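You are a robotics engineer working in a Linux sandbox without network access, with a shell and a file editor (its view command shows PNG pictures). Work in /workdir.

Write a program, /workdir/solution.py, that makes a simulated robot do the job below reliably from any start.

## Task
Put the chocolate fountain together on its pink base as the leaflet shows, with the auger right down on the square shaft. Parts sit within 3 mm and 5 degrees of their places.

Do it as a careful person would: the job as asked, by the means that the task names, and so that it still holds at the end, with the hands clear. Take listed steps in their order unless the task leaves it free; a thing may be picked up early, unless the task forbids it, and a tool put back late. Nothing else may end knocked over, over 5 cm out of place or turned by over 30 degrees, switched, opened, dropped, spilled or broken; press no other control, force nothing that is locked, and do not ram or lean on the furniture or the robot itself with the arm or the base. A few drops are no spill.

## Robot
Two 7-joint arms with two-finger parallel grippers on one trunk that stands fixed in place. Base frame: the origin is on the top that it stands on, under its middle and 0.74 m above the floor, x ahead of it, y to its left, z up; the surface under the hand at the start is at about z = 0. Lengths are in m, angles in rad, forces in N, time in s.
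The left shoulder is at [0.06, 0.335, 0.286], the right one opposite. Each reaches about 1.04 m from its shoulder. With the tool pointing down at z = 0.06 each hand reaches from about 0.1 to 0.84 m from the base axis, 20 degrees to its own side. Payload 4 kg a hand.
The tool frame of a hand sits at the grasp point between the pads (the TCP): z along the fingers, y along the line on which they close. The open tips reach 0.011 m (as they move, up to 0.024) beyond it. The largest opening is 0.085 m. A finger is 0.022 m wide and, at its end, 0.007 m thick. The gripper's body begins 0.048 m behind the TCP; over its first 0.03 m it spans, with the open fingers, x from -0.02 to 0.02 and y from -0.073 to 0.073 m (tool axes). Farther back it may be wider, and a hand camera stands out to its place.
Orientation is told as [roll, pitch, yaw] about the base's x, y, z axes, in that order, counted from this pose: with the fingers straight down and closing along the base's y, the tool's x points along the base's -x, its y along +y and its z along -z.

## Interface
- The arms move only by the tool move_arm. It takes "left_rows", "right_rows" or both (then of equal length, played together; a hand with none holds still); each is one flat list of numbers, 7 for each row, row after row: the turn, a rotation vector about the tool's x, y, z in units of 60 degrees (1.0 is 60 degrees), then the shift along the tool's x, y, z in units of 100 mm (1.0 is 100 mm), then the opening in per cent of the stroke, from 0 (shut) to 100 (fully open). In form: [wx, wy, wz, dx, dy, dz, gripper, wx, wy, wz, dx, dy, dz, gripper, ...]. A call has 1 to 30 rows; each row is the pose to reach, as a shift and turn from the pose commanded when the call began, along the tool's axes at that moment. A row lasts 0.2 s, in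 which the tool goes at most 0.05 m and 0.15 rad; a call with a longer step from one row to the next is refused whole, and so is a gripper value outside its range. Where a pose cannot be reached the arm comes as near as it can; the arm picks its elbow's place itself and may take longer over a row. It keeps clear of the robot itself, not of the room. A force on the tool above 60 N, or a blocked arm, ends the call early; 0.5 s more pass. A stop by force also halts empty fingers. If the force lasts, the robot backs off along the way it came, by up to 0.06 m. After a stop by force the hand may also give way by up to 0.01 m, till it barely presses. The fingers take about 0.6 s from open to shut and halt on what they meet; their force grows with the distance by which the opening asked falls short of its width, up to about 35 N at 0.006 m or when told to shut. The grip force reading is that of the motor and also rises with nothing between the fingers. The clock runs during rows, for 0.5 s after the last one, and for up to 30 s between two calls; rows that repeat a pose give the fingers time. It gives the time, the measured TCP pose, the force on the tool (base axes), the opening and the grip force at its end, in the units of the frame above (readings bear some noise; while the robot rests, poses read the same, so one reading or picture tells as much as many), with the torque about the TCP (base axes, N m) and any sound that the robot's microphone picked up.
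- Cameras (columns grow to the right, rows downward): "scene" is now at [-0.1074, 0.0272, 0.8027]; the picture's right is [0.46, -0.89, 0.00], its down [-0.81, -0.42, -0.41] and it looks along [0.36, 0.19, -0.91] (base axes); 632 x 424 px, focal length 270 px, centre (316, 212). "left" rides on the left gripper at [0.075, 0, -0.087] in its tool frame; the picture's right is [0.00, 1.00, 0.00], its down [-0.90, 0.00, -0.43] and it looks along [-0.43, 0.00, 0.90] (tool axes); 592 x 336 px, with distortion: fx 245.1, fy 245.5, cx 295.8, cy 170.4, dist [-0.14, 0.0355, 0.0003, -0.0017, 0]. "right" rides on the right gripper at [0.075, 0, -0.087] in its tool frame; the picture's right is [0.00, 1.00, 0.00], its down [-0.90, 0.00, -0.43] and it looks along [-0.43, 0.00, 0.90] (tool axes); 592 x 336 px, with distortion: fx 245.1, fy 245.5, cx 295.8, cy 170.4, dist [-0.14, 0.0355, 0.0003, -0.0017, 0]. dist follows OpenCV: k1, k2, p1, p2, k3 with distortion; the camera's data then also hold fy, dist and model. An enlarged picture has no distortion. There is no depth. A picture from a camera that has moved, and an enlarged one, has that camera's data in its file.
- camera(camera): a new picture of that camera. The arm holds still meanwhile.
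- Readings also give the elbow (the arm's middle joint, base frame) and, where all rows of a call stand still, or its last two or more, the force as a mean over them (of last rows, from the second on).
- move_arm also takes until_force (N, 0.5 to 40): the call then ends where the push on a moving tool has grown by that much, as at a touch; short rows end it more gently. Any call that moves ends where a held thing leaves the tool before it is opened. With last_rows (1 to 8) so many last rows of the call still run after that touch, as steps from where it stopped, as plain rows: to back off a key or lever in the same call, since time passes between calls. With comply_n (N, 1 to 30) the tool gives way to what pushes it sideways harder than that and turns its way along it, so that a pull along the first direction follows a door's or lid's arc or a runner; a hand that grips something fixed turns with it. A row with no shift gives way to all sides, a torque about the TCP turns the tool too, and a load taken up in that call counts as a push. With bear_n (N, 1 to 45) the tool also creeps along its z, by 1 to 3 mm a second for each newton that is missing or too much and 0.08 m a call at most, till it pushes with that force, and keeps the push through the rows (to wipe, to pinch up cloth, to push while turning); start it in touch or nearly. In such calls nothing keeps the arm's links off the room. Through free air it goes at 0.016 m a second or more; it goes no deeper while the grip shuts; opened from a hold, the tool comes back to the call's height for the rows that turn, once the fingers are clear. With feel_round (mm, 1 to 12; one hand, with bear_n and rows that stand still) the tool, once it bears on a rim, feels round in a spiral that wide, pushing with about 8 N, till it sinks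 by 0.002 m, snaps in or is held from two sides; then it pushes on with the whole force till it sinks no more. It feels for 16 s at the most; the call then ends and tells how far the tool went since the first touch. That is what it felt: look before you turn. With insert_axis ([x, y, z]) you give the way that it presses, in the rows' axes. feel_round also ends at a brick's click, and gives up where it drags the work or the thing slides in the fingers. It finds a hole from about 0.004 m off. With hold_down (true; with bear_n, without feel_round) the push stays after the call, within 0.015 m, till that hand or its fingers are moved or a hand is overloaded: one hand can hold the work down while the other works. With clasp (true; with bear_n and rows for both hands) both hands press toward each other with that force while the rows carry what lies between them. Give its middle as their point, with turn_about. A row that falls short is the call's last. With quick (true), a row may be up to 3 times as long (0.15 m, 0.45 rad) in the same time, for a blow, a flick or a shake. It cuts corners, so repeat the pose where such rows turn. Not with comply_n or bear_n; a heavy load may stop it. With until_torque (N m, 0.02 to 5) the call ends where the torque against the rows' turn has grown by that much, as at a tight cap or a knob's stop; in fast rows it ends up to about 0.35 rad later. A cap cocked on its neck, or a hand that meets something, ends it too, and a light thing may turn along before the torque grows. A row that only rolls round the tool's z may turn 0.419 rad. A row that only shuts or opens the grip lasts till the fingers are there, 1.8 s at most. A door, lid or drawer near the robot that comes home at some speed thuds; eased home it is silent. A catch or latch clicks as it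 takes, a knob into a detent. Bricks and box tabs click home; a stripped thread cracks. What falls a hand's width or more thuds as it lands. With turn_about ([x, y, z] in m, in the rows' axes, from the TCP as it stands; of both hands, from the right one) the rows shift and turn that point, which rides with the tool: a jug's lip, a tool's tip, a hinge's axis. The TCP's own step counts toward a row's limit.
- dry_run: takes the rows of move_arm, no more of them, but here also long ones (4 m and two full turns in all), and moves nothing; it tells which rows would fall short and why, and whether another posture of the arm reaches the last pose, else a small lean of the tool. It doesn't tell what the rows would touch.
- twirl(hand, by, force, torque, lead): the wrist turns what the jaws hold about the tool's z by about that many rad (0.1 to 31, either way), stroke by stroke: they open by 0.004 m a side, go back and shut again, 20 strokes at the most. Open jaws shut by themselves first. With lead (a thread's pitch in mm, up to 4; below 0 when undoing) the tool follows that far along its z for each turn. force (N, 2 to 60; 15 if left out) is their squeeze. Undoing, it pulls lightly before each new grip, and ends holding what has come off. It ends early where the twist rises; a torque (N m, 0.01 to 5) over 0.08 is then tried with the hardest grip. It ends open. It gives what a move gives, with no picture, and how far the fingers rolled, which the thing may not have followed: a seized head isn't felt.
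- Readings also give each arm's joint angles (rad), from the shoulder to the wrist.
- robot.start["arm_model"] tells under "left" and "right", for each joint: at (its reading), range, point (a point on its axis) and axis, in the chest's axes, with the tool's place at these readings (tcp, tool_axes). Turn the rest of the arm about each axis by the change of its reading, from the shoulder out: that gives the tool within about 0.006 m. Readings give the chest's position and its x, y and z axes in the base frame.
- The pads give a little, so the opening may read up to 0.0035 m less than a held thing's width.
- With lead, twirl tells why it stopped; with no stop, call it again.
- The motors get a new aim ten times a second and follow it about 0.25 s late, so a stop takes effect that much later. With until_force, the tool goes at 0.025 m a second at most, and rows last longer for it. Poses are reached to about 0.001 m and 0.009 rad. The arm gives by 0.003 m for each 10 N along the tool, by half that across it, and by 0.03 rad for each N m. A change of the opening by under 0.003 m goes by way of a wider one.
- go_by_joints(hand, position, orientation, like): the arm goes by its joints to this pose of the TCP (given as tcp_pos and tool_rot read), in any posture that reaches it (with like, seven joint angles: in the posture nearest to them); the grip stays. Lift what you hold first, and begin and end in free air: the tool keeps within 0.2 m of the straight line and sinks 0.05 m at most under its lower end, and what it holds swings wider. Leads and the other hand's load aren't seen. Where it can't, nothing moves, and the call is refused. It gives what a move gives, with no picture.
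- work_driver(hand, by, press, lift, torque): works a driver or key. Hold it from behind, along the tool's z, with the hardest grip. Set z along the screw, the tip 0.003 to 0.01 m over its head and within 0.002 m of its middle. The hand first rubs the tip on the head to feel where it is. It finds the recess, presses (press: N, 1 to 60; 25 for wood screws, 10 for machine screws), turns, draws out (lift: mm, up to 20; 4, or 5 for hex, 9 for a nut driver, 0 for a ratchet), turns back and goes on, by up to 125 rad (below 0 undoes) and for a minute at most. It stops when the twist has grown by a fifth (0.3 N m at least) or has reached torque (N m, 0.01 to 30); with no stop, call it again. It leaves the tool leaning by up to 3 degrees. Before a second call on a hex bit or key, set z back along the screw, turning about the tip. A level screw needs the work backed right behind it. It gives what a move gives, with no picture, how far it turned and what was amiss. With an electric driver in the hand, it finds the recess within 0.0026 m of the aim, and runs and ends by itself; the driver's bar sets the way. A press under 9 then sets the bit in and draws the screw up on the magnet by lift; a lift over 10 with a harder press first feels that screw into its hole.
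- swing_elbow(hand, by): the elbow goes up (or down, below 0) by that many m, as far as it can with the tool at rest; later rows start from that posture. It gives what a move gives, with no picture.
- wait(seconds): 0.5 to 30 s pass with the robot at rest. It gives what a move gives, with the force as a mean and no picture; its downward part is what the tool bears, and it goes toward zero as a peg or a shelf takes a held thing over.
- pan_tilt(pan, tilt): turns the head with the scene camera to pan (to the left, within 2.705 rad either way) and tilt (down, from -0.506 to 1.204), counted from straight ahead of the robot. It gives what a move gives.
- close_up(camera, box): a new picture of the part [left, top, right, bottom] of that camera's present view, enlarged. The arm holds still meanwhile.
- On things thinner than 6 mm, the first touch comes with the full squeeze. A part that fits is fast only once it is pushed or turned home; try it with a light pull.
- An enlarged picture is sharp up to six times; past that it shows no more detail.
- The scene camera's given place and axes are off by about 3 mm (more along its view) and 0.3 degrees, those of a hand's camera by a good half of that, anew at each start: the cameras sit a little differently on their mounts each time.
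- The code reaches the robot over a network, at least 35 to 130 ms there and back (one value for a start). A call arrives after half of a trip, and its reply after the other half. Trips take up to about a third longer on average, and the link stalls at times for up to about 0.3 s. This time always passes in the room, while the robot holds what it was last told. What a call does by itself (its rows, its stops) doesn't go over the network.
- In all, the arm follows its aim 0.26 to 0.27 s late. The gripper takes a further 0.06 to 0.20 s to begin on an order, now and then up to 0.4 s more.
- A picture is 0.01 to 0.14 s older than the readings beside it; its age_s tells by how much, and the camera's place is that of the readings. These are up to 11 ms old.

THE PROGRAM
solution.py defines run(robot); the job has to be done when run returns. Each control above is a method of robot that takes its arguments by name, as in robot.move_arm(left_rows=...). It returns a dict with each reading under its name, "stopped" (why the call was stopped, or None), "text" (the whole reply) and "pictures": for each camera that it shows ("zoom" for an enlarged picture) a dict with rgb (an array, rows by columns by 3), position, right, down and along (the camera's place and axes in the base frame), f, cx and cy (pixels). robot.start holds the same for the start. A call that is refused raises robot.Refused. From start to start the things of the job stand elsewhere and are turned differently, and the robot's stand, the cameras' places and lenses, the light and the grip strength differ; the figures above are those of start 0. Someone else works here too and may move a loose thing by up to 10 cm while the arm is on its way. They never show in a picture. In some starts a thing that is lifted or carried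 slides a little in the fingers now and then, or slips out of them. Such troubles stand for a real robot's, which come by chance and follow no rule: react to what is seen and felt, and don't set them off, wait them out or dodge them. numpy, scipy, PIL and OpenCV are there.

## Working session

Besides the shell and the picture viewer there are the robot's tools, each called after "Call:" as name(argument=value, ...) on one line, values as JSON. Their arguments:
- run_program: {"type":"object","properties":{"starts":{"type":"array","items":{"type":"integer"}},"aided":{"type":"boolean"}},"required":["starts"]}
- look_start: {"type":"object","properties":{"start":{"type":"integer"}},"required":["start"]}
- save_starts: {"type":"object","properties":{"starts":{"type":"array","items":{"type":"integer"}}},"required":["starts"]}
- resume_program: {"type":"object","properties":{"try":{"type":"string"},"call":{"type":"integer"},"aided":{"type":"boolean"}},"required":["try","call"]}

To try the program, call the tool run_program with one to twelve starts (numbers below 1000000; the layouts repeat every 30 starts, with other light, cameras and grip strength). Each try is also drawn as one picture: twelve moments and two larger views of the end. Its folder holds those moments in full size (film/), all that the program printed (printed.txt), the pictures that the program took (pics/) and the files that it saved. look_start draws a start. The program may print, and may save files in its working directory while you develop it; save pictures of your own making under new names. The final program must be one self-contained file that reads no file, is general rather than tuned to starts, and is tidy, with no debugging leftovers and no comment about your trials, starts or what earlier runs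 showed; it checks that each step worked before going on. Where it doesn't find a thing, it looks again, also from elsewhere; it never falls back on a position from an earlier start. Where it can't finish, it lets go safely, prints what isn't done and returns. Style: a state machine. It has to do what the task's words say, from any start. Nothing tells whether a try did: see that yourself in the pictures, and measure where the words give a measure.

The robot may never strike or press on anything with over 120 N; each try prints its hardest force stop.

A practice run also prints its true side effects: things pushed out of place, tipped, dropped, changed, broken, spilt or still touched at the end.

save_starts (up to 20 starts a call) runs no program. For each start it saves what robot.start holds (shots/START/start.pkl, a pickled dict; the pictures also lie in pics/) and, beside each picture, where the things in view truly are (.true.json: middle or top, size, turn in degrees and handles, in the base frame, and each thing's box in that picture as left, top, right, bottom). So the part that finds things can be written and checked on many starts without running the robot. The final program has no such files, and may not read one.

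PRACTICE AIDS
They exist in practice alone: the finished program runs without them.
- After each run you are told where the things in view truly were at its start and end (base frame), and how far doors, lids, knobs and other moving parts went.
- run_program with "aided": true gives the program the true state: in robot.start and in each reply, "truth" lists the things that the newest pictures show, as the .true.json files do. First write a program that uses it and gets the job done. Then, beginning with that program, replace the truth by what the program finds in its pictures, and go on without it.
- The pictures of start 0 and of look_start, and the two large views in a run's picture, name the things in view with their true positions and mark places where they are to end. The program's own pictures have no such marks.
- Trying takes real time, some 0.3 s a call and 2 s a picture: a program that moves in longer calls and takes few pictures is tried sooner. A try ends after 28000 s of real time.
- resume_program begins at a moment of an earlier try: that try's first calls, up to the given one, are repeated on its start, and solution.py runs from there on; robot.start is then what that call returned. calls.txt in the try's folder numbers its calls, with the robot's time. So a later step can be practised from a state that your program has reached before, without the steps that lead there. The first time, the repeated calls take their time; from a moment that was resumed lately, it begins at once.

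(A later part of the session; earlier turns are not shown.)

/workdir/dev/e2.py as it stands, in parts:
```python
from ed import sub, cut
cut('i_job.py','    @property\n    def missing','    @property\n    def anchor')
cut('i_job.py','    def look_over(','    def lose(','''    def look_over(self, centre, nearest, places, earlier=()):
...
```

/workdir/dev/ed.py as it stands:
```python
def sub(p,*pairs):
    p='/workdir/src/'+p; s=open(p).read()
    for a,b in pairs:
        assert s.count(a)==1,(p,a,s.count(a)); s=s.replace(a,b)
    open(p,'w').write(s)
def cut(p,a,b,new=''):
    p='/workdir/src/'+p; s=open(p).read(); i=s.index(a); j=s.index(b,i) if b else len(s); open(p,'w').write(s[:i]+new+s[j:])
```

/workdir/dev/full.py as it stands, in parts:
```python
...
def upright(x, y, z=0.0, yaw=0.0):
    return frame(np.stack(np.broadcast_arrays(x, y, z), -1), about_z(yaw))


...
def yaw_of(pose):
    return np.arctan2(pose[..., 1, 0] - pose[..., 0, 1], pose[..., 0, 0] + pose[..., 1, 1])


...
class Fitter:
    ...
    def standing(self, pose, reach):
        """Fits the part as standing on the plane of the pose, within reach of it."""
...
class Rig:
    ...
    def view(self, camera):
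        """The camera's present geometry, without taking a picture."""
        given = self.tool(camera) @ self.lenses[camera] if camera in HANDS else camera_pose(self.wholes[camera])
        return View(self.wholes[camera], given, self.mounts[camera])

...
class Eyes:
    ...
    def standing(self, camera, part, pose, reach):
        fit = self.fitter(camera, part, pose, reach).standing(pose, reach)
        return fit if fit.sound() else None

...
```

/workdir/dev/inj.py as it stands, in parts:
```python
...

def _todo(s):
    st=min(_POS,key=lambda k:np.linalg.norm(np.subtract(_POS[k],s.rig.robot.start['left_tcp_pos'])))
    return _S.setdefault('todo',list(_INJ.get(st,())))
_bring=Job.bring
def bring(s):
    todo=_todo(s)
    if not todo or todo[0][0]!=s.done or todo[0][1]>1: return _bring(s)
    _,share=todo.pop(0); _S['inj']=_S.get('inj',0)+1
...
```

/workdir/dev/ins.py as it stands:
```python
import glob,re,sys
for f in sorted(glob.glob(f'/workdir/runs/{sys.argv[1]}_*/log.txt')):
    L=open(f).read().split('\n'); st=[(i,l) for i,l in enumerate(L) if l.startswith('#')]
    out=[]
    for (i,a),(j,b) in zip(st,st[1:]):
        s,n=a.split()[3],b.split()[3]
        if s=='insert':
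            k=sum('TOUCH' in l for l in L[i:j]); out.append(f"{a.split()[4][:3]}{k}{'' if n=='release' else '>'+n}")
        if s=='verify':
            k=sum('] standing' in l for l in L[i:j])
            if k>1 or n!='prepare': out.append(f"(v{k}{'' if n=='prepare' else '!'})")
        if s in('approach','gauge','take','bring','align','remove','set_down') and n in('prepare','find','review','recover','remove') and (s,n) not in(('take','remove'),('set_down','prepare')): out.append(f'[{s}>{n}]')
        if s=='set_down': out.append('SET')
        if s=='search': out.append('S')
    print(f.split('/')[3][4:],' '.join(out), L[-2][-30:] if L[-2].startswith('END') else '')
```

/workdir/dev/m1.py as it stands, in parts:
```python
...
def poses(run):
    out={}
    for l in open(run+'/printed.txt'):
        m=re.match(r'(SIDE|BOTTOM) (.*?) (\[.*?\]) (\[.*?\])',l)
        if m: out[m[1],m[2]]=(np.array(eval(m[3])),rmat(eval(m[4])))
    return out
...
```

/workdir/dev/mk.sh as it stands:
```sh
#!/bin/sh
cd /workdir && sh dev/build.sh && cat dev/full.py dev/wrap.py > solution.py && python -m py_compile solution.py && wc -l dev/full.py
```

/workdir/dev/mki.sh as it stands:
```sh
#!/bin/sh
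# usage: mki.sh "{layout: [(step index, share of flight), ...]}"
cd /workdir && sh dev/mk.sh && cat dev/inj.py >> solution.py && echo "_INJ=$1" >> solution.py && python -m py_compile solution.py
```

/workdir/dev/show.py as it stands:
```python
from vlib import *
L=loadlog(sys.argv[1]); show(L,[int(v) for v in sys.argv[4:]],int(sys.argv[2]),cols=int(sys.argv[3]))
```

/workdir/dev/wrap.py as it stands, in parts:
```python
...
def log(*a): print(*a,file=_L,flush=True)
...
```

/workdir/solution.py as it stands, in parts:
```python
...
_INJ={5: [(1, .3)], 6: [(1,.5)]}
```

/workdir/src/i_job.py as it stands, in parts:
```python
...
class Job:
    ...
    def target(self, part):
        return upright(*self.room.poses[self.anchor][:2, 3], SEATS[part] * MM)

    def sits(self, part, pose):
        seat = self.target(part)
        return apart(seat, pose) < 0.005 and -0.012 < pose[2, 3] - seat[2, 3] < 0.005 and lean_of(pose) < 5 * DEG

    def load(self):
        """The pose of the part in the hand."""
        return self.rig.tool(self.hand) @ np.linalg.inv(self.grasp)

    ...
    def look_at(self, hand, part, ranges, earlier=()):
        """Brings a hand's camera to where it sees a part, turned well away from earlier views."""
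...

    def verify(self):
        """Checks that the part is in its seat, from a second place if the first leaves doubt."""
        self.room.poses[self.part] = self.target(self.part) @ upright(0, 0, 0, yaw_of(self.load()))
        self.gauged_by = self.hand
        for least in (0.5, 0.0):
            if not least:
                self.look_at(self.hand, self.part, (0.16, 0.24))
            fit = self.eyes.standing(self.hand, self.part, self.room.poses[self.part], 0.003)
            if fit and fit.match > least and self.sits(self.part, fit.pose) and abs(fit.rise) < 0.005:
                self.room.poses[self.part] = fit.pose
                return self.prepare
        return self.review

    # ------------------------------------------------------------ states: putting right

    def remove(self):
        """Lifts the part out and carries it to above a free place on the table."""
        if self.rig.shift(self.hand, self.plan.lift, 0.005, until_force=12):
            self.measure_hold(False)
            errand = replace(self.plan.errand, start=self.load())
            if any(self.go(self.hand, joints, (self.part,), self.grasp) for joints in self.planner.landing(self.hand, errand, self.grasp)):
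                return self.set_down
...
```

Call:
run_program(starts=[35,36], aided=true)

```text
start 35: the program ran to its end; ended at 793 s after 334 calls; force stops 0; side effects: none; picture: runs/029_start35/film.png
truly, at the start (base frame, m): fountain base middle [0.175, -0.168, 0.042], turned 46.0 degrees; fountain basin middle [0.27, 0.104, 0.018], turned 165.0 degrees; fountain auger middle [0.29, 0.288, 0.083], turned -93.0 degrees; fountain tower middle [0.142, 0.404, 0.078], turned -85.0 degrees; large fountain tier middle [0.461, -0.475, 0.018], turned -67.0 degrees; middle fountain tier middle [0.215, -0.352, 0.016], turned -169.0 degrees; small fountain tier middle [0.297, -0.53, 0.015], turned -127.0 degrees; fountain crown middle [0.426, 0.353, 0.014], turned 46.0 degrees; auger stabiliser middle [0.37, -0.352, 0.017], turned 166.0 degrees; leaflet middle [0.581, -0.139, 0.133], turned -98.0 degrees
truly, at the end (base frame, m): fountain base middle [0.175, -0.168, 0.042], turned 46.0 degrees; fountain basin middle [0.175, -0.169, 0.074], turned -141.0 degrees; fountain auger middle [0.175, -0.168, 0.152], turned -133.0 degrees; fountain tower middle [0.176, -0.169, 0.138], turned -81.0 degrees; large fountain tier middle [0.175, -0.169, 0.118], turned 47.0 degrees; middle fountain tier middle [0.175, -0.17, 0.154], turned -141.0 degrees; small fountain tier middle [0.175, -0.169, 0.187], turned 35.0 degrees; fountain crown middle [0.175, -0.169, 0.219], turned 18.0 degrees; auger stabiliser middle [0.174, -0.17, 0.235], turned -167.0 degrees
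The fountain is together.
done 8 real 0 inj 0

start 36: the program ran to its end; ended at 732 s after 296 calls; force stops 0; side effects: none; picture: runs/029_start36/film.png
truly, at the start (base frame, m): fountain base middle [0.276, 0.144, 0.042], turned -156.0 degrees; fountain basin middle [0.36, 0.377, 0.018], turned -172.0 degrees; fountain auger middle [0.224, 0.454, 0.083], turned -72.0 degrees; fountain tower middle [0.396, 0.545, 0.078], turned 94.0 degrees; large fountain tier middle [0.274, -0.045, 0.018], turned -104.0 degrees; middle fountain tier middle [0.081, -0.166, 0.016], turned -148.0 degrees; small fountain tier middle [0.348, -0.217, 0.015], turned 97.0 degrees; auger stabiliser middle [0.246, -0.326, 0.017], turned 107.0 degrees; leaflet middle [0.567, 0.009, 0.133], turned -99.0 degrees
truly, at the end (base frame, m): fountain base middle [0.276, 0.144, 0.042], turned -156.0 degrees; fountain basin middle [0.276, 0.145, 0.074], turned -104.0 degrees; fountain auger middle [0.276, 0.145, 0.152], turned -71.0 degrees; fountain tower middle [0.276, 0.146, 0.138], turned 29.0 degrees; large fountain tier middle [0.275, 0.146, 0.118], turned -101.0 degrees; middle fountain tier middle [0.276, 0.146, 0.154], turned 156.0 degrees; small fountain tier middle [0.275, 0.146, 0.187], turned 67.0 degrees; fountain crown middle [0.275, 0.146, 0.219], turned 35.0 degrees; auger stabiliser middle [0.274, 0.146, 0.235], turned 104.0 degrees
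The fountain is together.
done 8 real 0 inj 0
```

```bash
cd /workdir; python dev/ins.py 029; python - <<'E'
import re
s=open('dev/inj.py').read()
s=re.sub(r'_POS=.*\n','',s)
a=s.index('def _todo'); b=s.index('_bring=')
s=s[:a]+'''def _todo(s):
    if 'todo' not in _S:
        r=np.random.default_rng(int(1e4*abs(np.sum(s.rig.robot.start['left_tcp_pos'])+np.sum(s.rig.robot.start['left_force'])))+_INJ[0])
        _S['todo']=[(k,r.uniform(lo,hi)) for k,p,lo,hi in _INJ[1:] if r.random()<p]; log('   todo',_S['todo'])
    while _S['todo'] and _S['todo'][0][0]<s.done: _S['todo'].pop(0)
    return _S['todo']
'''+s[b:]
open('dev/inj.py','w').write(s)
E
sed -n '/ find /,/ calibrate/p' runs/029_start36/log.txt | head -32 | cut -c1-200; grep -A2 -h " verify .* tier" runs/029*/log.txt | grep standing | cut -c1-150
```

```text
start35 S bas1 aug2 tow1 lar1 (v2) mid1 sma1 cro1 sta1 14 pics cpu 185.71036144800001
start36 S bas1 aug1 tow1 lar1 (v2) mid2 sma1 (v2) cro1 sta1 lls 109 pics cpu 177.052651649
#8 t20 cpu2 find basin None
   [0] standing scene stabiliser m0.69 c1.00 r0.82 dz2.8 [ 245.9  -325.48    0.07] y47 l0.0 T[246, -326, 17] z0 y107 l0
   [1] standing scene basin m0.81 c1.00 r0.49 dz1.8 [362.92 377.25   0.06] y97 l0.0 T[360, 377, 18] z0 y-172 l0
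   [2] standing scene small tier m0.72 c1.00 r0.00 dz1.4 [ 348.68 -217.57    0.04] y122 l0.0 T[348, -217, 15] z0 y97 l0
   [3] standing scene middle tier m0.79 c1.00 r0.00 dz1.4 [  82.59 -165.37    0.03] y-81 l0.0 T[81, -166, 16] z0 y-148 l0
   [4] standing scene large tier m0.69 c1.00 r0.00 dz0.4 [275.38 -45.11   0.01] y-80 l0.0 T[274, -45, 18] z0 y-104 l0
   [5] standing scene base m0.74 c1.00 r0.43 dz-0.5 [278.53 144.58  -0.01] y-158 l0.0 T[276, 144, 42] z0 y-156 l0
   [6] standing scene tower m0.58 c1.00 r0.39 dz-0.2 [400.66 545.57  -0.01] y-130 l0.0 T[396, 545, 78] z0 y94 l0
   [7] standing scene auger m0.54 c1.00 r0.58 dz0.0 [227.47 453.9    0.  ] y-82 l0.0 T[224, 454, 83] z0 y-72 l0
   [8] standing scene tower NONE m0.35 c1.00 r0.00 dz0.0 [377.08 521.83   2.73] y-165 l0.0 T[396, 545, 78] z0 y94 l0
   [9] standing scene auger NONE m0.22 c0.97 r0.21 dz0.0 [  36.68 -158.89   -0.01] y147 l0.0 T[224, 454, 83] z0 y-72 l0
   [10] standing scene auger NONE m0.19 c0.92 r0.21 dz0.0 [  55.73 -142.22   -0.02] y82 l0.0 T[224, 454, 83] z0 y-72 l0
   [11] standing scene auger NONE m0.18 c0.97 r0.19 dz0.0 [  71.07 -122.04   -0.04] y-28 l0.0 T[224, 454, 83] z0 y-72 l0
   [12] standing scene tower NONE m0.16 c1.00 r0.05 dz0.0 [427.81 574.23  -1.45] y63 l0.0 T[396, 545, 78] z0 y94 l0
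   [13] standing scene auger NONE m0.17 c0.98 r0.19 dz0.0 [225.83  -4.78  -0.01] y-3 l0.0 T[224, 454, 83] z0 y-72 l0
   [14] standing scene auger NONE m0.14 c0.96 r0.13 dz0.0 [228.47 -72.81   0.02] y166 l0.0 T[224, 454, 83] z0 y-72 l0
   [15] standing scene auger NONE m0.36 c1.00 r0.41 dz0.0 [234.88 464.36   0.06] y-60 l0.0 T[224, 454, 83] z0 y-72 l0
   [16] standing scene crown NONE m0.15 c1.00 r0.00 dz0.0 [392.86 521.02  -1.39] y158 l0.0 
   [17] standing scene auger m0.37 c1.00 r0.42 dz0.1 [234.61 463.99   0.  ] y-74 l0.0 T[224, 454, 83] z0 y-72 l0
   [18] standing scene crown NONE m0.20 c1.00 r0.00 dz0.0 [490.55 649.03  -0.05] y-31 l0.0 
   [19] standing scene tower NONE m0.14 c1.00 r0.00 dz0.0 [ 279.42 -184.33   -2.86] y-83 l0.0 T[396, 545, 78] z0 y94 l0
   [20] standing scene tower NONE m0.17 c0.76 r0.02 dz0.0 [ 65.33 291.26   1.38] y179 l0.0 T[396, 545, 78] z0 y94 l0
   scan scene left: ['auger', 'tower', 'crown'] ['tower 1.58 [400.66 545.57  77.49]', 'auger 1.54 [227.47 453.9   83.  ]', 'auger 1.37 [234.61 463.99  83.  ]']
   [21] standing left tower m0.72 c1.00 r0.40 dz-2.6 [393.01 547.39  -0.06] y-58 l0.0 T[396, 545, 78] z0 y94 l0
   [22] standing left auger m0.59 c1.00 r0.59 dz0.6 [222.87 452.58   0.02] y-83 l0.0 T[224, 454, 83] z0 y-72 l0
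#40 t68 cpu42 search basin None
   [23] standing left crown m0.90 c1.00 r0.00 dz3.5 [130.63 566.05   0.08] y85 l0.0 T[132, 568, 14] z0 y168 l0
   scan left left: [] []
#46 t82 cpu43 prepare basin None
#46 t82 cpu43 calibrate basin None
   [67] standing right large tier m0.45 c0.64 r0.00 dz-1.6 [ 177.12 -171.69   99.96] y-52 l0.0 T[175, -169, 118] z100 y47 l0
   [68] standing right large tier m0.45 c0.61 r0.00 dz0.0 [ 177.43 -170.8   100.  ] y-52 l0.0 T[175, -169, 118] z100 y47 l0
   [75] standing right middle tier m0.52 c0.65 r0.00 dz0.2 [ 176.45 -171.69  138.  ] y135 l0.0 T[175, -170, 154] z138 y-141 l0
   [82] standing right small tier m0.58 c0.51 r0.00 dz-1.1 [ 177.81 -168.88  172.48] y102 l0.0 T[175, -169, 187] z172 y35 l0
   [58] standing right large tier m0.47 c0.66 r0.00 dz4.3 [276.25 145.06 100.1 ] y-76 l0.0 T[275, 146, 118] z100 y-101 l0
   [59] standing right large tier m0.45 c0.65 r0.00 dz1.5 [276.78 144.83 100.04] y-76 l0.0 T[275, 146, 118] z100 y-101 l0
   [66] standing right middle tier m0.62 c0.65 r0.00 dz2.2 [276.71 145.51 138.05] y-137 l0.0 T[276, 146, 154] z138 y156 l0
   [73] standing right small tier m0.47 c0.55 r0.00 dz-2.9 [278.14 146.76 172.44] y92 l0.0 T[275, 146, 187] z172 y67 l0
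   [74] standing right small tier m0.60 c0.55 r0.00 dz3.5 [276.16 146.12 172.57] y92 l0.0 T[275, 146, 187] z172 y67 l0
```

```bash
cd /workdir/dev; python show.py 029_start35 480 3 67 68 75 82; cp ../pics/a.png ../pics/b.png; python show.py 028_start15 480 2 78 79
```

```text
(no output)
```

View /workdir/pics/b.png

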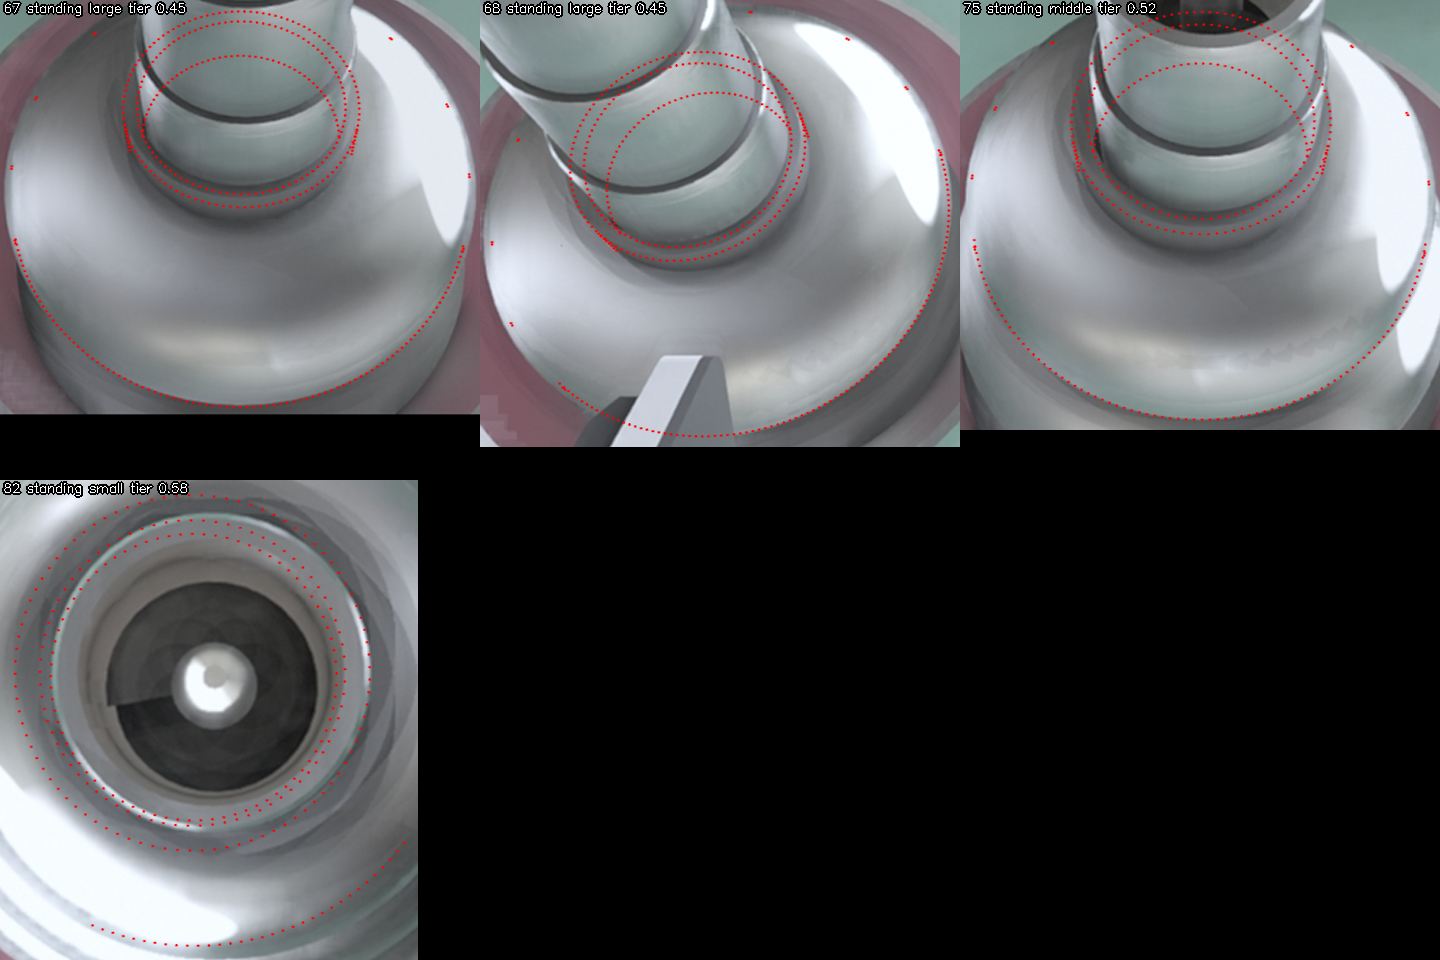

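View /workdir/pics/a.png

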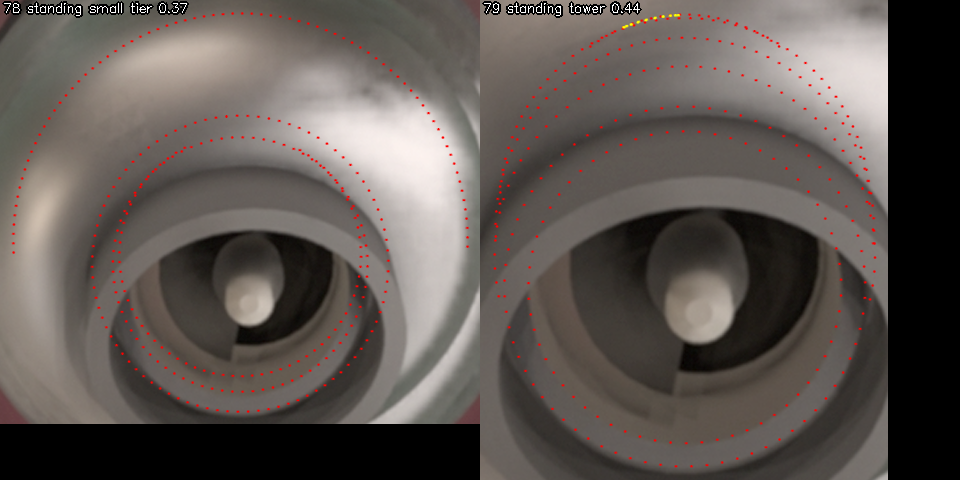

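```bash
cd /workdir/dev; cat > e3.py <<'E'
from ed import sub, cut
cut('i_job.py','    def verify(self):','    # ------------------------------------------------------------ states: putting right','''    def verify(self):
        """Checks that the part is in its seat, by one clear view or by two doubtful ones from different sides."""
        self.room.poses[self.part] = seat = self.target(self.part) @ upright(0, 0, 0, yaw_of(self.load()))
        self.gauged_by, sureness, earlier = self.hand, 0.0, []
        for _ in range(4):
            if earlier:
                self.look_at(self.hand, self.part, (0.16, 0.24), earlier)
            earlier.append(self.rig.view(self.hand).pose)
            fit = self.eyes.standing(self.hand, self.part, seat, 0.003)
            sureness += fit.match if fit and self.sits(self.part, fit.pose) and abs(fit.rise) < 0.006 else 0
            if sureness > 0.5:
                self.room.poses[self.part] = fit.pose
                return self.prepare
        return self.review

''')
E
python e3.py; cd ..; sh dev/mki.sh "[1,(0,.15,.1,.8),(1,.75,.1,.7),(2,.6,.1,.7),(3,.15,.1,.6),(4,.15,.1,.6),(5,.15,.1,.6),(6,.2,.1,.6),(7,.25,.1,.6)]"
```

```text
2023 dev/full.py
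```

Call:
run_program(starts=[60,61,62,63,64,65,66,67,68,69,70,71], aided=true)

```text
start 60: the program ran to its end; ended at 1227 s after 451 calls; force stops 0; side effects: none; picture: runs/030_start60/film.png
truly, at the start (base frame, m): fountain base middle [0.147, 0.201, 0.042], turned -1.0 degrees; fountain basin middle [0.224, 0.433, 0.018], turned 81.0 degrees; fountain auger middle [0.376, 0.555, 0.083], turned -59.0 degrees; fountain tower middle [0.307, 0.249, 0.078], turned -26.0 degrees; large fountain tier middle [0.26, 0.042, 0.018], turned -97.0 degrees; middle fountain tier middle [0.295, -0.145, 0.016], turned -124.0 degrees; small fountain tier middle [0.114, -0.229, 0.015], turned -2.0 degrees; fountain crown middle [0.175, 0.661, 0.014], turned -137.0 degrees; auger stabiliser middle [0.351, 0.171, 0.017], turned 17.0 degrees; leaflet middle [0.599, 0.272, 0.133], turned -89.0 degrees
truly, at the end (base frame, m): fountain base middle [0.147, 0.201, 0.042], turned -1.0 degrees; fountain basin middle [0.147, 0.201, 0.074], turned -8.0 degrees; fountain auger middle [0.147, 0.201, 0.152], turned 179.0 degrees; fountain tower middle [0.147, 0.201, 0.138], turned -34.0 degrees; large fountain tier middle [0.148, 0.201, 0.118], turned -87.0 degrees; middle fountain tier middle [0.147, 0.2, 0.154], turned -156.0 degrees; small fountain tier middle [0.146, 0.201, 0.187], turned -58.0 degrees; fountain crown middle [0.147, 0.201, 0.219], turned 97.0 degrees; auger stabiliser middle [0.146, 0.2, 0.235], turned 41.0 degrees
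The fountain is together.
done 8 real 1 inj 1

start 61: the program ran to its end; ended at 1409 s after 450 calls; force stops 0; side effects: cf auger on the floor; picture: runs/030_start61/film.png
truly, at the start (base frame, m): fountain base middle [0.303, 0.123, 0.042], turned -82.0 degrees; fountain basin middle [0.265, 0.33, 0.018], turned -92.0 degrees; fountain auger middle [0.343, 0.543, 0.083], turned -92.0 degrees; fountain tower middle [0.406, 0.506, 0.078], turned -5.0 degrees; large fountain tier middle [0.131, 0.053, 0.018], turned -12.0 degrees; middle fountain tier middle [0.093, -0.158, 0.016], turned 64.0 degrees; small fountain tier middle [0.314, -0.388, 0.015], turned 143.0 degrees; fountain crown middle [0.47, 0.363, 0.014], turned -2.0 degrees; auger stabiliser middle [0.249, -0.225, 0.017], turned 1.0 degrees; leaflet middle [0.578, 0.083, 0.133], turned -102.0 degrees
truly, at the end (base frame, m): fountain base middle [0.303, 0.123, 0.042], turned -82.0 degrees; fountain basin middle [0.303, 0.123, 0.074], turned -116.0 degrees; fountain auger middle [-2.922, -0.067, -0.727], turned -174.0 degrees; fountain tower middle [0.406, 0.506, 0.078], turned -5.0 degrees; large fountain tier middle [0.131, 0.053, 0.018], turned -12.0 degrees; middle fountain tier middle [0.093, -0.158, 0.016], turned 64.0 degrees; small fountain tier middle [0.314, -0.388, 0.015], turned 143.0 degrees; fountain crown middle [0.47, 0.363, 0.014], turned -2.0 degrees; auger stabiliser middle [0.249, -0.225, 0.017], turned 1.0 degrees
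Stopped: not found: auger. Not put on: auger, tower, large tier, middle tier, small tier, crown, stabiliser.
done 1 real 0 inj 1

start 62: the program ran to its end; ended at 1011 s after 377 calls; force stops 0; side effects: none; picture: runs/030_start62/film.png
truly, at the start (base frame, m): fountain base middle [0.243, 0.269, 0.042], turned -59.0 degrees; fountain basin middle [0.235, 0.508, 0.018], turned -179.0 degrees; fountain auger middle [0.148, 0.625, 0.083], turned -71.0 degrees; fountain tower middle [0.444, 0.518, 0.078], turned -142.0 degrees; large fountain tier middle [0.205, 0.077, 0.018], turned -90.0 degrees; middle fountain tier middle [0.359, 0.0, 0.016], turned 89.0 degrees; small fountain tier middle [0.171, -0.297, 0.015], turned 103.0 degrees; auger stabiliser middle [0.414, -0.232, 0.017], turned 115.0 degrees; leaflet middle [0.585, 0.209, 0.133], turned -85.0 degrees
truly, at the end (base frame, m): fountain base middle [0.243, 0.269, 0.042], turned -59.0 degrees; fountain basin middle [0.243, 0.269, 0.074], turned -131.0 degrees; fountain auger middle [0.243, 0.269, 0.152], turned -147.0 degrees; fountain tower middle [0.243, 0.268, 0.138], turned -106.0 degrees; large fountain tier middle [0.244, 0.269, 0.118], turned -51.0 degrees; middle fountain tier middle [0.243, 0.269, 0.154], turned 90.0 degrees; small fountain tier middle [0.243, 0.269, 0.187], turned 170.0 degrees; fountain crown middle [0.244, 0.268, 0.219], turned 119.0 degrees; auger stabiliser middle [0.244, 0.268, 0.235], turned 96.0 degrees
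The fountain is together.
done 8 real 0 inj 1

start 63: the program ran to its end; ended at 1008 s after 365 calls; force stops 0; side effects: none; picture: runs/030_start63/film.png
truly, at the start (base frame, m): fountain base middle [0.15, 0.152, 0.042], turned 176.0 degrees; fountain basin middle [0.346, 0.211, 0.018], turned 11.0 degrees; fountain auger middle [0.19, 0.546, 0.083], turned -57.0 degrees; fountain tower middle [0.379, 0.379, 0.078], turned -119.0 degrees; large fountain tier middle [0.359, 0.023, 0.018], turned -171.0 degrees; middle fountain tier middle [0.485, -0.19, 0.016], turned 3.0 degrees; small fountain tier middle [0.222, -0.376, 0.015], turned -39.0 degrees; fountain crown middle [0.369, 0.538, 0.014], turned -6.0 degrees; auger stabiliser middle [0.353, -0.103, 0.017], turned 174.0 degrees; leaflet middle [0.574, 0.119, 0.133], turned -86.0 degrees
truly, at the end (base frame, m): fountain base middle [0.15, 0.152, 0.042], turned 176.0 degrees; fountain basin middle [0.149, 0.153, 0.074], turned 46.0 degrees; fountain auger middle [0.15, 0.152, 0.152], turned 179.0 degrees; fountain tower middle [0.149, 0.153, 0.138], turned -121.0 degrees; large fountain tier middle [0.149, 0.152, 0.118], turned -141.0 degrees; middle fountain tier middle [0.148, 0.154, 0.154], turned 89.0 degrees; small fountain tier middle [0.148, 0.153, 0.187], turned -141.0 degrees; fountain crown middle [0.148, 0.153, 0.219], turned -129.0 degrees; auger stabiliser middle [0.149, 0.152, 0.235], turned 132.0 degrees
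The fountain is together.
done 8 real 0 inj 1

start 64: the program ran to its end; ended at 1189 s after 458 calls; force stops 0; side effects: none; picture: runs/030_start64/film.png
truly, at the start (base frame, m): fountain base middle [0.224, 0.008, 0.042], turned 36.0 degrees; fountain basin middle [0.285, 0.2, 0.018], turned -90.0 degrees; fountain auger middle [0.275, 0.43, 0.083], turned -55.0 degrees; fountain tower middle [0.255, 0.505, 0.078], turned -21.0 degrees; large fountain tier middle [0.249, -0.174, 0.018], turned -78.0 degrees; middle fountain tier middle [0.383, -0.259, 0.016], turned -92.0 degrees; small fountain tier middle [0.205, -0.46, 0.015], turned 84.0 degrees; fountain crown middle [0.283, 0.354, 0.014], turned 80.0 degrees; auger stabiliser middle [0.228, -0.357, 0.017], turned 97.0 degrees; leaflet middle [0.543, 0.119, 0.133], turned -106.0 degrees; leaflet middle [0.921, 0.0, 0.133], turned 90.0 degrees
truly, at the end (base frame, m): fountain base middle [0.224, 0.008, 0.042], turned 36.0 degrees; fountain basin middle [0.223, 0.008, 0.074], turned -108.0 degrees; fountain auger middle [0.224, 0.008, 0.152], turned -141.0 degrees; fountain tower middle [0.223, 0.008, 0.138], turned -87.0 degrees; large fountain tier middle [0.222, 0.009, 0.118], turned -96.0 degrees; middle fountain tier middle [0.222, 0.008, 0.154], turned -59.0 degrees; small fountain tier middle [0.223, 0.008, 0.187], turned 79.0 degrees; fountain crown middle [0.223, 0.008, 0.219], turned -10.0 degrees; auger stabiliser middle [0.223, 0.008, 0.235], turned 111.0 degrees
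The fountain is together.
done 8 real 0 inj 3

start 65: the program ran to its end; ended at 2014 s after 698 calls; force stops 0; side effects: none; picture: runs/030_start65/film.png
truly, at the start (base frame, m): fountain base middle [0.175, -0.168, 0.042], turned 46.0 degrees; fountain basin middle [0.27, 0.104, 0.018], turned 165.0 degrees; fountain auger middle [0.29, 0.288, 0.083], turned -93.0 degrees; fountain tower middle [0.142, 0.404, 0.078], turned -85.0 degrees; large fountain tier middle [0.461, -0.475, 0.018], turned -67.0 degrees; middle fountain tier middle [0.215, -0.352, 0.016], turned -169.0 degrees; small fountain tier middle [0.297, -0.53, 0.015], turned -127.0 degrees; fountain crown middle [0.426, 0.353, 0.014], turned 46.0 degrees; auger stabiliser middle [0.37, -0.352, 0.017], turned 166.0 degrees; leaflet middle [0.581, -0.139, 0.133], turned -98.0 degrees
truly, at the end (base frame, m): fountain base middle [0.175, -0.168, 0.042], turned 46.0 degrees; fountain basin middle [0.174, -0.169, 0.074], turned -166.0 degrees; fountain auger middle [0.174, -0.169, 0.152], turned 136.0 degrees; fountain tower middle [0.173, -0.17, 0.138], turned -42.0 degrees; large fountain tier middle [0.173, -0.17, 0.118], turned -21.0 degrees; middle fountain tier middle [0.173, -0.17, 0.154], turned 176.0 degrees; small fountain tier middle [0.173, -0.171, 0.187], turned 171.0 degrees; fountain crown middle [0.173, -0.169, 0.219], turned -75.0 degrees; auger stabiliser middle [0.172, -0.169, 0.235], turned 168.0 degrees
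The fountain is together.
done 8 real 3 inj 5

start 66: the program ran to its end; ended at 871 s after 325 calls; force stops 0; side effects: none; picture: runs/030_start66/film.png
truly, at the start (base frame, m): fountain base middle [0.276, 0.144, 0.042], turned -156.0 degrees; fountain basin middle [0.36, 0.377, 0.018], turned -172.0 degrees; fountain auger middle [0.224, 0.454, 0.083], turned -72.0 degrees; fountain tower middle [0.396, 0.545, 0.078], turned 94.0 degrees; large fountain tier middle [0.274, -0.045, 0.018], turned -104.0 degrees; middle fountain tier middle [0.081, -0.166, 0.016], turned -148.0 degrees; small fountain tier middle [0.348, -0.217, 0.015], turned 97.0 degrees; auger stabiliser middle [0.246, -0.326, 0.017], turned 107.0 degrees; leaflet middle [0.567, 0.009, 0.133], turned -99.0 degrees
truly, at the end (base frame, m): fountain base middle [0.276, 0.144, 0.042], turned -156.0 degrees; fountain basin middle [0.277, 0.145, 0.074], turned -106.0 degrees; fountain auger middle [0.276, 0.145, 0.152], turned -63.0 degrees; fountain tower middle [0.276, 0.146, 0.138], turned 9.0 degrees; large fountain tier middle [0.275, 0.146, 0.118], turned -98.0 degrees; middle fountain tier middle [0.275, 0.145, 0.154], turned 136.0 degrees; small fountain tier middle [0.276, 0.145, 0.187], turned -157.0 degrees; fountain crown middle [0.275, 0.146, 0.219], turned -160.0 degrees; auger stabiliser middle [0.275, 0.146, 0.235], turned 131.0 degrees
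The fountain is together.
done 8 real 0 inj 1

start 67: the program ran to its end; ended at 933 s after 356 calls; force stops 0; side effects: none; picture: runs/030_start67/film.png
truly, at the start (base frame, m): fountain base middle [0.267, 0.04, 0.042], turned -71.0 degrees; fountain basin middle [0.22, 0.24, 0.018], turned 90.0 degrees; fountain auger middle [0.353, 0.459, 0.083], turned -119.0 degrees; fountain tower middle [0.202, 0.405, 0.078], turned 122.0 degrees; large fountain tier middle [0.213, -0.183, 0.018], turned 134.0 degrees; middle fountain tier middle [0.433, -0.224, 0.016], turned -98.0 degrees; small fountain tier middle [0.235, -0.462, 0.015], turned -73.0 degrees; fountain crown middle [0.417, 0.04, 0.014], turned -147.0 degrees; auger stabiliser middle [0.354, -0.1, 0.017], turned 153.0 degrees; leaflet middle [0.577, 0.068, 0.133], turned -91.0 degrees
truly, at the end (base frame, m): fountain base middle [0.267, 0.04, 0.042], turned -71.0 degrees; fountain basin middle [0.266, 0.041, 0.074], turned 82.0 degrees; fountain auger middle [0.266, 0.04, 0.152], turned 112.0 degrees; fountain tower middle [0.266, 0.041, 0.138], turned 128.0 degrees; large fountain tier middle [0.265, 0.041, 0.118], turned 114.0 degrees; middle fountain tier middle [0.266, 0.041, 0.154], turned -44.0 degrees; small fountain tier middle [0.265, 0.041, 0.187], turned -122.0 degrees; fountain crown middle [0.265, 0.041, 0.219], turned -179.0 degrees; auger stabiliser middle [0.266, 0.04, 0.235], turned -120.0 degrees
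The fountain is together.
done 8 real 0 inj 2

start 68: the program ran to its end; ended at 1593 s after 554 calls; force stops 0; side effects: none; picture: runs/030_start68/film.png
truly, at the start (base frame, m): fountain base middle [0.263, 0.202, 0.042], turned -90.0 degrees; fountain basin middle [0.321, 0.433, 0.018], turned -175.0 degrees; fountain tower middle [0.126, 0.628, 0.078], turned 126.0 degrees; large fountain tier middle [0.057, 0.174, 0.018], turned -110.0 degrees; middle fountain tier middle [0.199, -0.105, 0.016], turned -79.0 degrees; small fountain tier middle [0.453, -0.141, 0.015], turned -128.0 degrees; fountain crown middle [0.403, 0.253, 0.014], turned -5.0 degrees; auger stabiliser middle [0.278, 0.005, 0.017], turned -156.0 degrees; leaflet middle [0.567, 0.246, 0.133], turned -92.0 degrees
truly, at the end (base frame, m): fountain base middle [0.263, 0.202, 0.042], turned -90.0 degrees; fountain basin middle [0.264, 0.202, 0.074], turned 50.0 degrees; fountain auger middle [0.264, 0.202, 0.152], turned -89.0 degrees; fountain tower middle [0.265, 0.202, 0.138], turned 37.0 degrees; large fountain tier middle [0.266, 0.202, 0.118], turned -12.0 degrees; middle fountain tier middle [0.266, 0.201, 0.154], turned -147.0 degrees; small fountain tier middle [0.265, 0.203, 0.187], turned -116.0 degrees; fountain crown middle [0.265, 0.201, 0.219], turned -50.0 degrees; auger stabiliser middle [0.266, 0.201, 0.235], turned -141.0 degrees
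The fountain is together.
done 8 real 0 inj 3

start 69: the program ran to its end; ended at 1025 s after 400 calls; force stops 0; side effects: none; picture: runs/030_start69/film.png
truly, at the start (base frame, m): fountain base middle [0.178, -0.139, 0.042], turned 120.0 degrees; fountain basin middle [0.181, 0.151, 0.018], turned 54.0 degrees; fountain auger middle [0.307, 0.395, 0.083], turned -73.0 degrees; fountain tower middle [0.217, 0.341, 0.078], turned 45.0 degrees; large fountain tier middle [0.361, -0.152, 0.018], turned -83.0 degrees; middle fountain tier middle [0.444, -0.309, 0.016], turned 70.0 degrees; small fountain tier middle [0.316, -0.464, 0.015], turned -56.0 degrees; fountain crown middle [0.4, 0.274, 0.014], turned -81.0 degrees; auger stabiliser middle [0.358, 0.051, 0.017], turned -59.0 degrees; leaflet middle [0.571, -0.002, 0.133], turned -89.0 degrees
truly, at the end (base frame, m): fountain base middle [0.178, -0.139, 0.042], turned 120.0 degrees; fountain basin middle [0.179, -0.139, 0.074], turned 130.0 degrees; fountain auger middle [0.179, -0.139, 0.152], turned -60.0 degrees; fountain tower middle [0.18, -0.139, 0.138], turned 40.0 degrees; large fountain tier middle [0.18, -0.139, 0.118], turned -106.0 degrees; middle fountain tier middle [0.18, -0.139, 0.154], turned -3.0 degrees; small fountain tier middle [0.18, -0.139, 0.187], turned -39.0 degrees; fountain crown middle [0.18, -0.139, 0.219], turned -134.0 degrees; auger stabiliser middle [0.18, -0.139, 0.235], turned -112.0 degrees
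The fountain is together.
done 8 real 0 inj 3

start 70: the program ran to its end; ended at 808 s after 343 calls; force stops 0; side effects: none; picture: runs/030_start70/film.png
truly, at the start (base frame, m): fountain base middle [0.212, -0.056, 0.042], turned -6.0 degrees; fountain basin middle [0.242, 0.121, 0.018], turned -88.0 degrees; fountain auger middle [0.17, 0.319, 0.083], turned -79.0 degrees; fountain tower middle [0.444, 0.262, 0.078], turned 35.0 degrees; large fountain tier middle [0.179, -0.223, 0.018], turned 93.0 degrees; middle fountain tier middle [0.194, -0.377, 0.016], turned 28.0 degrees; small fountain tier middle [0.356, -0.313, 0.015], turned 72.0 degrees; fountain crown middle [0.327, 0.314, 0.014], turned 97.0 degrees; auger stabiliser middle [0.363, -0.036, 0.017], turned -57.0 degrees; leaflet middle [0.532, -0.062, 0.133], turned -85.0 degrees
truly, at the end (base frame, m): fountain base middle [0.212, -0.056, 0.042], turned -6.0 degrees; fountain basin middle [0.212, -0.056, 0.074], turned -18.0 degrees; fountain auger middle [0.212, -0.056, 0.152], turned -3.0 degrees; fountain tower middle [0.211, -0.057, 0.138], turned 108.0 degrees; large fountain tier middle [0.21, -0.056, 0.118], turned 84.0 degrees; middle fountain tier middle [0.21, -0.057, 0.154], turned -7.0 degrees; small fountain tier middle [0.211, -0.057, 0.187], turned 99.0 degrees; fountain crown middle [0.211, -0.057, 0.219], turned 43.0 degrees; auger stabiliser middle [0.212, -0.057, 0.235], turned -46.0 degrees
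The fountain is together.
done 8 real 0 inj 0

start 71: the program ran to its end; ended at 1535 s after 597 calls; force stops 0; side effects: cf leaflet is still touched; picture: runs/030_start71/film.png
truly, at the start (base frame, m): fountain base middle [0.438, -0.059, 0.042], turned 168.0 degrees; fountain basin middle [0.499, -0.308, 0.018], turned -118.0 degrees; fountain auger middle [0.325, -0.364, 0.083], turned 107.0 degrees; fountain tower middle [0.347, -0.55, 0.078], turned 56.0 degrees; large fountain tier middle [0.424, 0.135, 0.018], turned 107.0 degrees; middle fountain tier middle [0.298, 0.367, 0.016], turned 122.0 degrees; small fountain tier middle [0.453, 0.32, 0.015], turned 38.0 degrees; fountain crown middle [0.265, -0.434, 0.014], turned -51.0 degrees; auger stabiliser middle [0.242, 0.235, 0.017], turned 30.0 degrees; leaflet middle [0.194, -0.028, 0.133], turned 93.0 degrees
truly, at the end (base frame, m): fountain base middle [0.438, -0.059, 0.042], turned 168.0 degrees; fountain basin middle [0.437, -0.06, 0.074], turned -76.0 degrees; fountain tower middle [0.438, -0.06, 0.138], turned 137.0 degrees; large fountain tier middle [0.438, -0.06, 0.118], turned 111.0 degrees; middle fountain tier middle [0.438, -0.061, 0.154], turned -9.0 degrees; small fountain tier middle [0.438, -0.06, 0.187], turned -26.0 degrees; fountain crown middle [0.438, -0.06, 0.219], turned -73.0 degrees; auger stabiliser middle [0.339, 0.198, 0.013], turned 48.0 degrees; leaflet middle [0.193, -0.029, 0.133], turned 93.0 degrees
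Stopped: row 1 steps farther than a row can; nothing moved. Not put on: stabiliser.
done 7 real 3 inj 3
```

```bash
cd /workdir; python dev/ins.py 030; echo; sed -n '/ bring stabiliser/,$p' runs/030_start71/log.txt | cut -c1-230 | tail -70
```

```text
start60 S bas1 [take>recover] SET aug2 tow1 lar1 [approach>find] mid1 [bring>recover] sma1 cro1 sta1 lls 153 pics cpu 404.167261765
start61 bas1 [take>recover] S S S lls 214 pics cpu 842.341850249
start62 S bas1 aug2 tow1 lar1 (v3) mid1 [take>recover] sma1 (v2) cro1 sta1 lls 144 pics cpu 305.429818465
start63 S bas1 aug2 [take>recover] tow1 lar1 (v3) [approach>find] mid1 (v2) sma1 cro1 sta1 36 pics cpu 332.23486192999997
start64 bas1 [take>recover] SET aug2 [take>recover] tow1 [take>recover] lar1 mid1 sma2 cro1 sta1 68 pics cpu 487.99703588899996
start65 S bas1 [take>recover] [set_down>recover] SET SET [bring>recover] SET aug2 [take>recover] tow1 [take>recover] SET lar1 [take>recover] mid2 sma1 [take>recover] cro1 sta1 91 pics cpu 1374.4446821709998
start66 S bas1 aug2 tow1 lar1 mid1 sma1 cro1 [take>recover] sta1 lls 124 pics cpu 281.144745454
start67 bas1 aug2 [take>recover] tow1 [take>recover] lar1 mid1 sma1 cro1 sta1 alls 127 pics cpu 295.20812801
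start68 S [take>recover] SET [approach>find] bas1 [take>recover] S SET aug2 [take>recover] SET tow1 lar1 (v2) mid1 sma2 (v2) cro1 sta1 lls 205 pics cpu 727.303121044
start69 bas1 [take>recover] aug2 tow1 lar1 mid1 sma1 [take>recover] cro1 [take>recover] sta1 lls 158 pics cpu 358.963530385
start70 bas1 aug2 tow1 lar1 mid1 sma1 (v2) cro1 [approach>find] sta1 19 pics cpu 264.90641639700004
start71 S [approach>find] [take>recover] bas1 [take>recover] [remove>recover] SET aug1 tow1 lar1 mid1 (v2) sma1 [take>recover] cro1 [bring>recover] [remove>recover] lls 250 pics cpu 718.937923146

#538 t1377 cpu647 bring stabiliser right
   #539 !! REAL DROP stabiliser bring [387.99  81.35 212.93] y-147 l0.5
#539 t1385 cpu649 recover stabiliser right
#541 t1388 cpu649 review stabiliser right
   [165] standing scene basin m0.87 c0.58 r0.00 dz2.7 [437.44 -60.82  56.52] y122 l0.0 T[437, -60, 74] z56 y-76 l0
#545 t1398 cpu652 find stabiliser right
   [166] standing scene stabiliser NONE m0.18 c1.00 r0.16 dz0.0 [332.71 116.78   2.81] y-119 l0.0 T[317, 133, 13] z-20 y48 l114
   [167] standing scene stabiliser NONE m0.10 c1.00 r0.08 dz0.0 [ 703.22 -353.71    0.01] y150 l0.0 T[317, 133, 13] z-20 y48 l114
   [168] standing scene stabiliser NONE m0.17 c0.91 r0.13 dz0.0 [302.7  138.52  -0.01] y151 l0.0 T[317, 133, 13] z-20 y48 l114
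   [169] standing scene stabiliser NONE m0.15 c1.00 r0.07 dz0.0 [ 640.38 -643.35   -0.01] y-61 l0.0 T[317, 133, 13] z-20 y48 l114
   [170] standing scene stabiliser NONE m0.07 c1.00 r0.08 dz0.0 [ 703.03 -477.99    0.01] y-30 l0.0 T[317, 133, 13] z-20 y48 l114
   [171] standing scene stabiliser NONE m0.18 c1.00 r0.10 dz0.0 [310.26 107.9   -0.01] y-18 l0.0 T[317, 133, 13] z-20 y48 l114
   [172] standing scene stabiliser NONE m0.14 c1.00 r0.20 dz0.0 [ -88.49 -619.34   -0.01] y-29 l0.0 T[317, 133, 13] z-20 y48 l114
   [173] standing scene stabiliser NONE m0.18 c0.91 r0.20 dz0.0 [  14.05 -304.56   -1.4 ] y-35 l0.0 T[317, 133, 13] z-20 y48 l114
   [174] standing scene stabiliser NONE m0.16 c0.75 r0.14 dz0.0 [ 13.24 326.48   2.79] y-89 l0.0 T[317, 133, 13] z-20 y48 l114
   [175] standing scene stabiliser NONE m0.15 c1.00 r0.22 dz0.0 [ -89.05 -582.44   -2.81] y-91 l0.0 T[317, 133, 13] z-20 y48 l114
   [176] standing scene stabiliser NONE m0.05 c1.00 r0.07 dz0.0 [704.67 147.82  -1.4 ] y-90 l0.0 T[317, 133, 13] z-20 y48 l114
   [177] standing scene stabiliser NONE m0.05 c1.00 r0.07 dz0.0 [703.34 204.77   0.  ] y150 l0.0 T[317, 133, 13] z-20 y48 l114
   [178] standing scene stabiliser NONE m0.12 c0.94 r0.14 dz0.0 [-53.76 -34.33   0.  ] y76 l0.0 T[317, 133, 13] z-20 y48 l114
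   [179] standing scene stabiliser NONE m0.05 c1.00 r0.08 dz0.0 [704.76 283.49  -1.4 ] y-90 l0.0 T[317, 133, 13] z-20 y48 l114
   [180] standing scene stabiliser NONE m0.20 c0.88 r0.25 dz0.0 [-52.09  29.88   1.4 ] y42 l0.0 T[317, 133, 13] z-20 y48 l114
   [181] standing scene stabiliser NONE m0.12 c0.92 r0.11 dz0.0 [ 17.12 294.92  -0.01] y-80 l0.0 T[317, 133, 13] z-20 y48 l114
   [182] standing scene stabiliser NONE m0.09 c0.99 r0.04 dz0.0 [211.35 440.68  -2.8 ] y19 l0.0 T[317, 133, 13] z-20 y48 l114
   scan scene left: ['stabiliser'] ['stabiliser 0.72 [  25.91 -287.56   14.76]', 'stabiliser 0.50 [-62.66  24.72  14.76]', 'stabiliser 0.60 [ 27.68 283.64  14.76]', 'stabiliser 1.53 [315.6  132.16  14.76]', 'stabiliser 1.23 [312.5
   [183, 184, 185] rummage stabiliser lead 1.53 [315.6  132.16  14.76] m0.63 c1.00 mid [316.96 131.96  12.71] l114 T[317, 133, 13] z-20 y48 l114
#576 t1453 cpu702 prepare stabiliser right
   plan stabiliser ASIDE at23 slack24 right cost 9.97 tilt 96
#576 t1453 cpu709 approach stabiliser right
   [186] refit right stabiliser m0.80 c1.00 r0.75 dz0.0 [320.27 117.46  18.75] y73 l113.9 T[317, 133, 13] z-20 y48 l114
   [187] refit right stabiliser m0.86 c1.00 r0.81 dz0.0 [320.37 117.15  18.93] y73 l114.0 T[317, 133, 13] z-20 y48 l114
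#587 t1504 cpu711 take stabiliser right
   #588 move_arm right t1505 F[0.1 0.4 1.3] M[ 0.    0.   -0.01] o16.1 [319.88 117.27  19.3 ] y73 l114.0 
#588 t1505 cpu711 remove stabiliser right
   [188] held right stabiliser SLIDESEARCH m0.66 c0.46 r0.68 dz0.4 [342.37 181.37 118.01] y72 l114.0 T[338, 197, 112] z80 y48 l114
   #592 move_arm right t1525 F[-0.1  0.4  0.6] M[ 0.    0.01 -0.01] o16.1 [342.57 182.27  18.51] y72 l114.0 ["stopped in row 17 (right hand): TOUCH"]
   nominal [342.57 182.27  18.51] y72 l114.0 mid [339.18 196.95  11.79] T[339, 198, 13] z-20 y48 l114 o16.1
#592 t1525 cpu717 recover stabiliser right
   #594 move_arm right t1528 F[-0.1  0.  -0.2] M[0.04 0.02 0.  ] o39.6 [345.71 205.87  85.08] y71 l113.6 ['the right upper arm leant on something, up to 58 N', 'hardest press of base, trunk or arm so far: 58 N']
#594 t1528 cpu717 review stabiliser right
   #595 move_arm right t1532 F[ 0.2  0.3 -0.1] M[0.   0.03 0.02] o39.6 [345.92 202.52 112.2 ] y72 l113.2 ['the right upper arm leant on something, up to 58 N', 'hardest press of base, trunk or arm so far: 58 N']
   REFUSED move_arm row 1 steps farther than a row can; nothing moved
   GIVEUP Refused('row 1 steps farther than a row can; nothing moved') f self.call("move_arm", **self.rows(hand, poses[:count]), **guard)["stopped"]:
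       ~~~~~~~~~^^^^^^^^^^^^^^^^^^^^^^^^^^^^^^^^^^^^^^^^^^^^^^^^^^^^^^^
  File "solution.py", line 2038, in _c
    try: r=_call(s,control,**k)
           ~~~~~^^^^^^^^^^^^^^^
  File "solution.py", line 798, in call
    reply = getattr(self.robot, control)(**arguments)
           ~~~~~~~~~~~~^^
Refused: row 1 steps farther than a row can; nothing moved

#596 t1532 cpu717 abandon stabiliser right
   #597 move_arm right t1535 F[0.1 0.  0.2] M[0.02 0.02 0.01] o39.6 [346.17 203.12 124.99] y71 l112.8 ['the right upper arm leant on something, up to 33 N', 'hardest press of base, trunk or arm so far: 58 N']
END 597 calls 250 pics cpu 718.937923146
```

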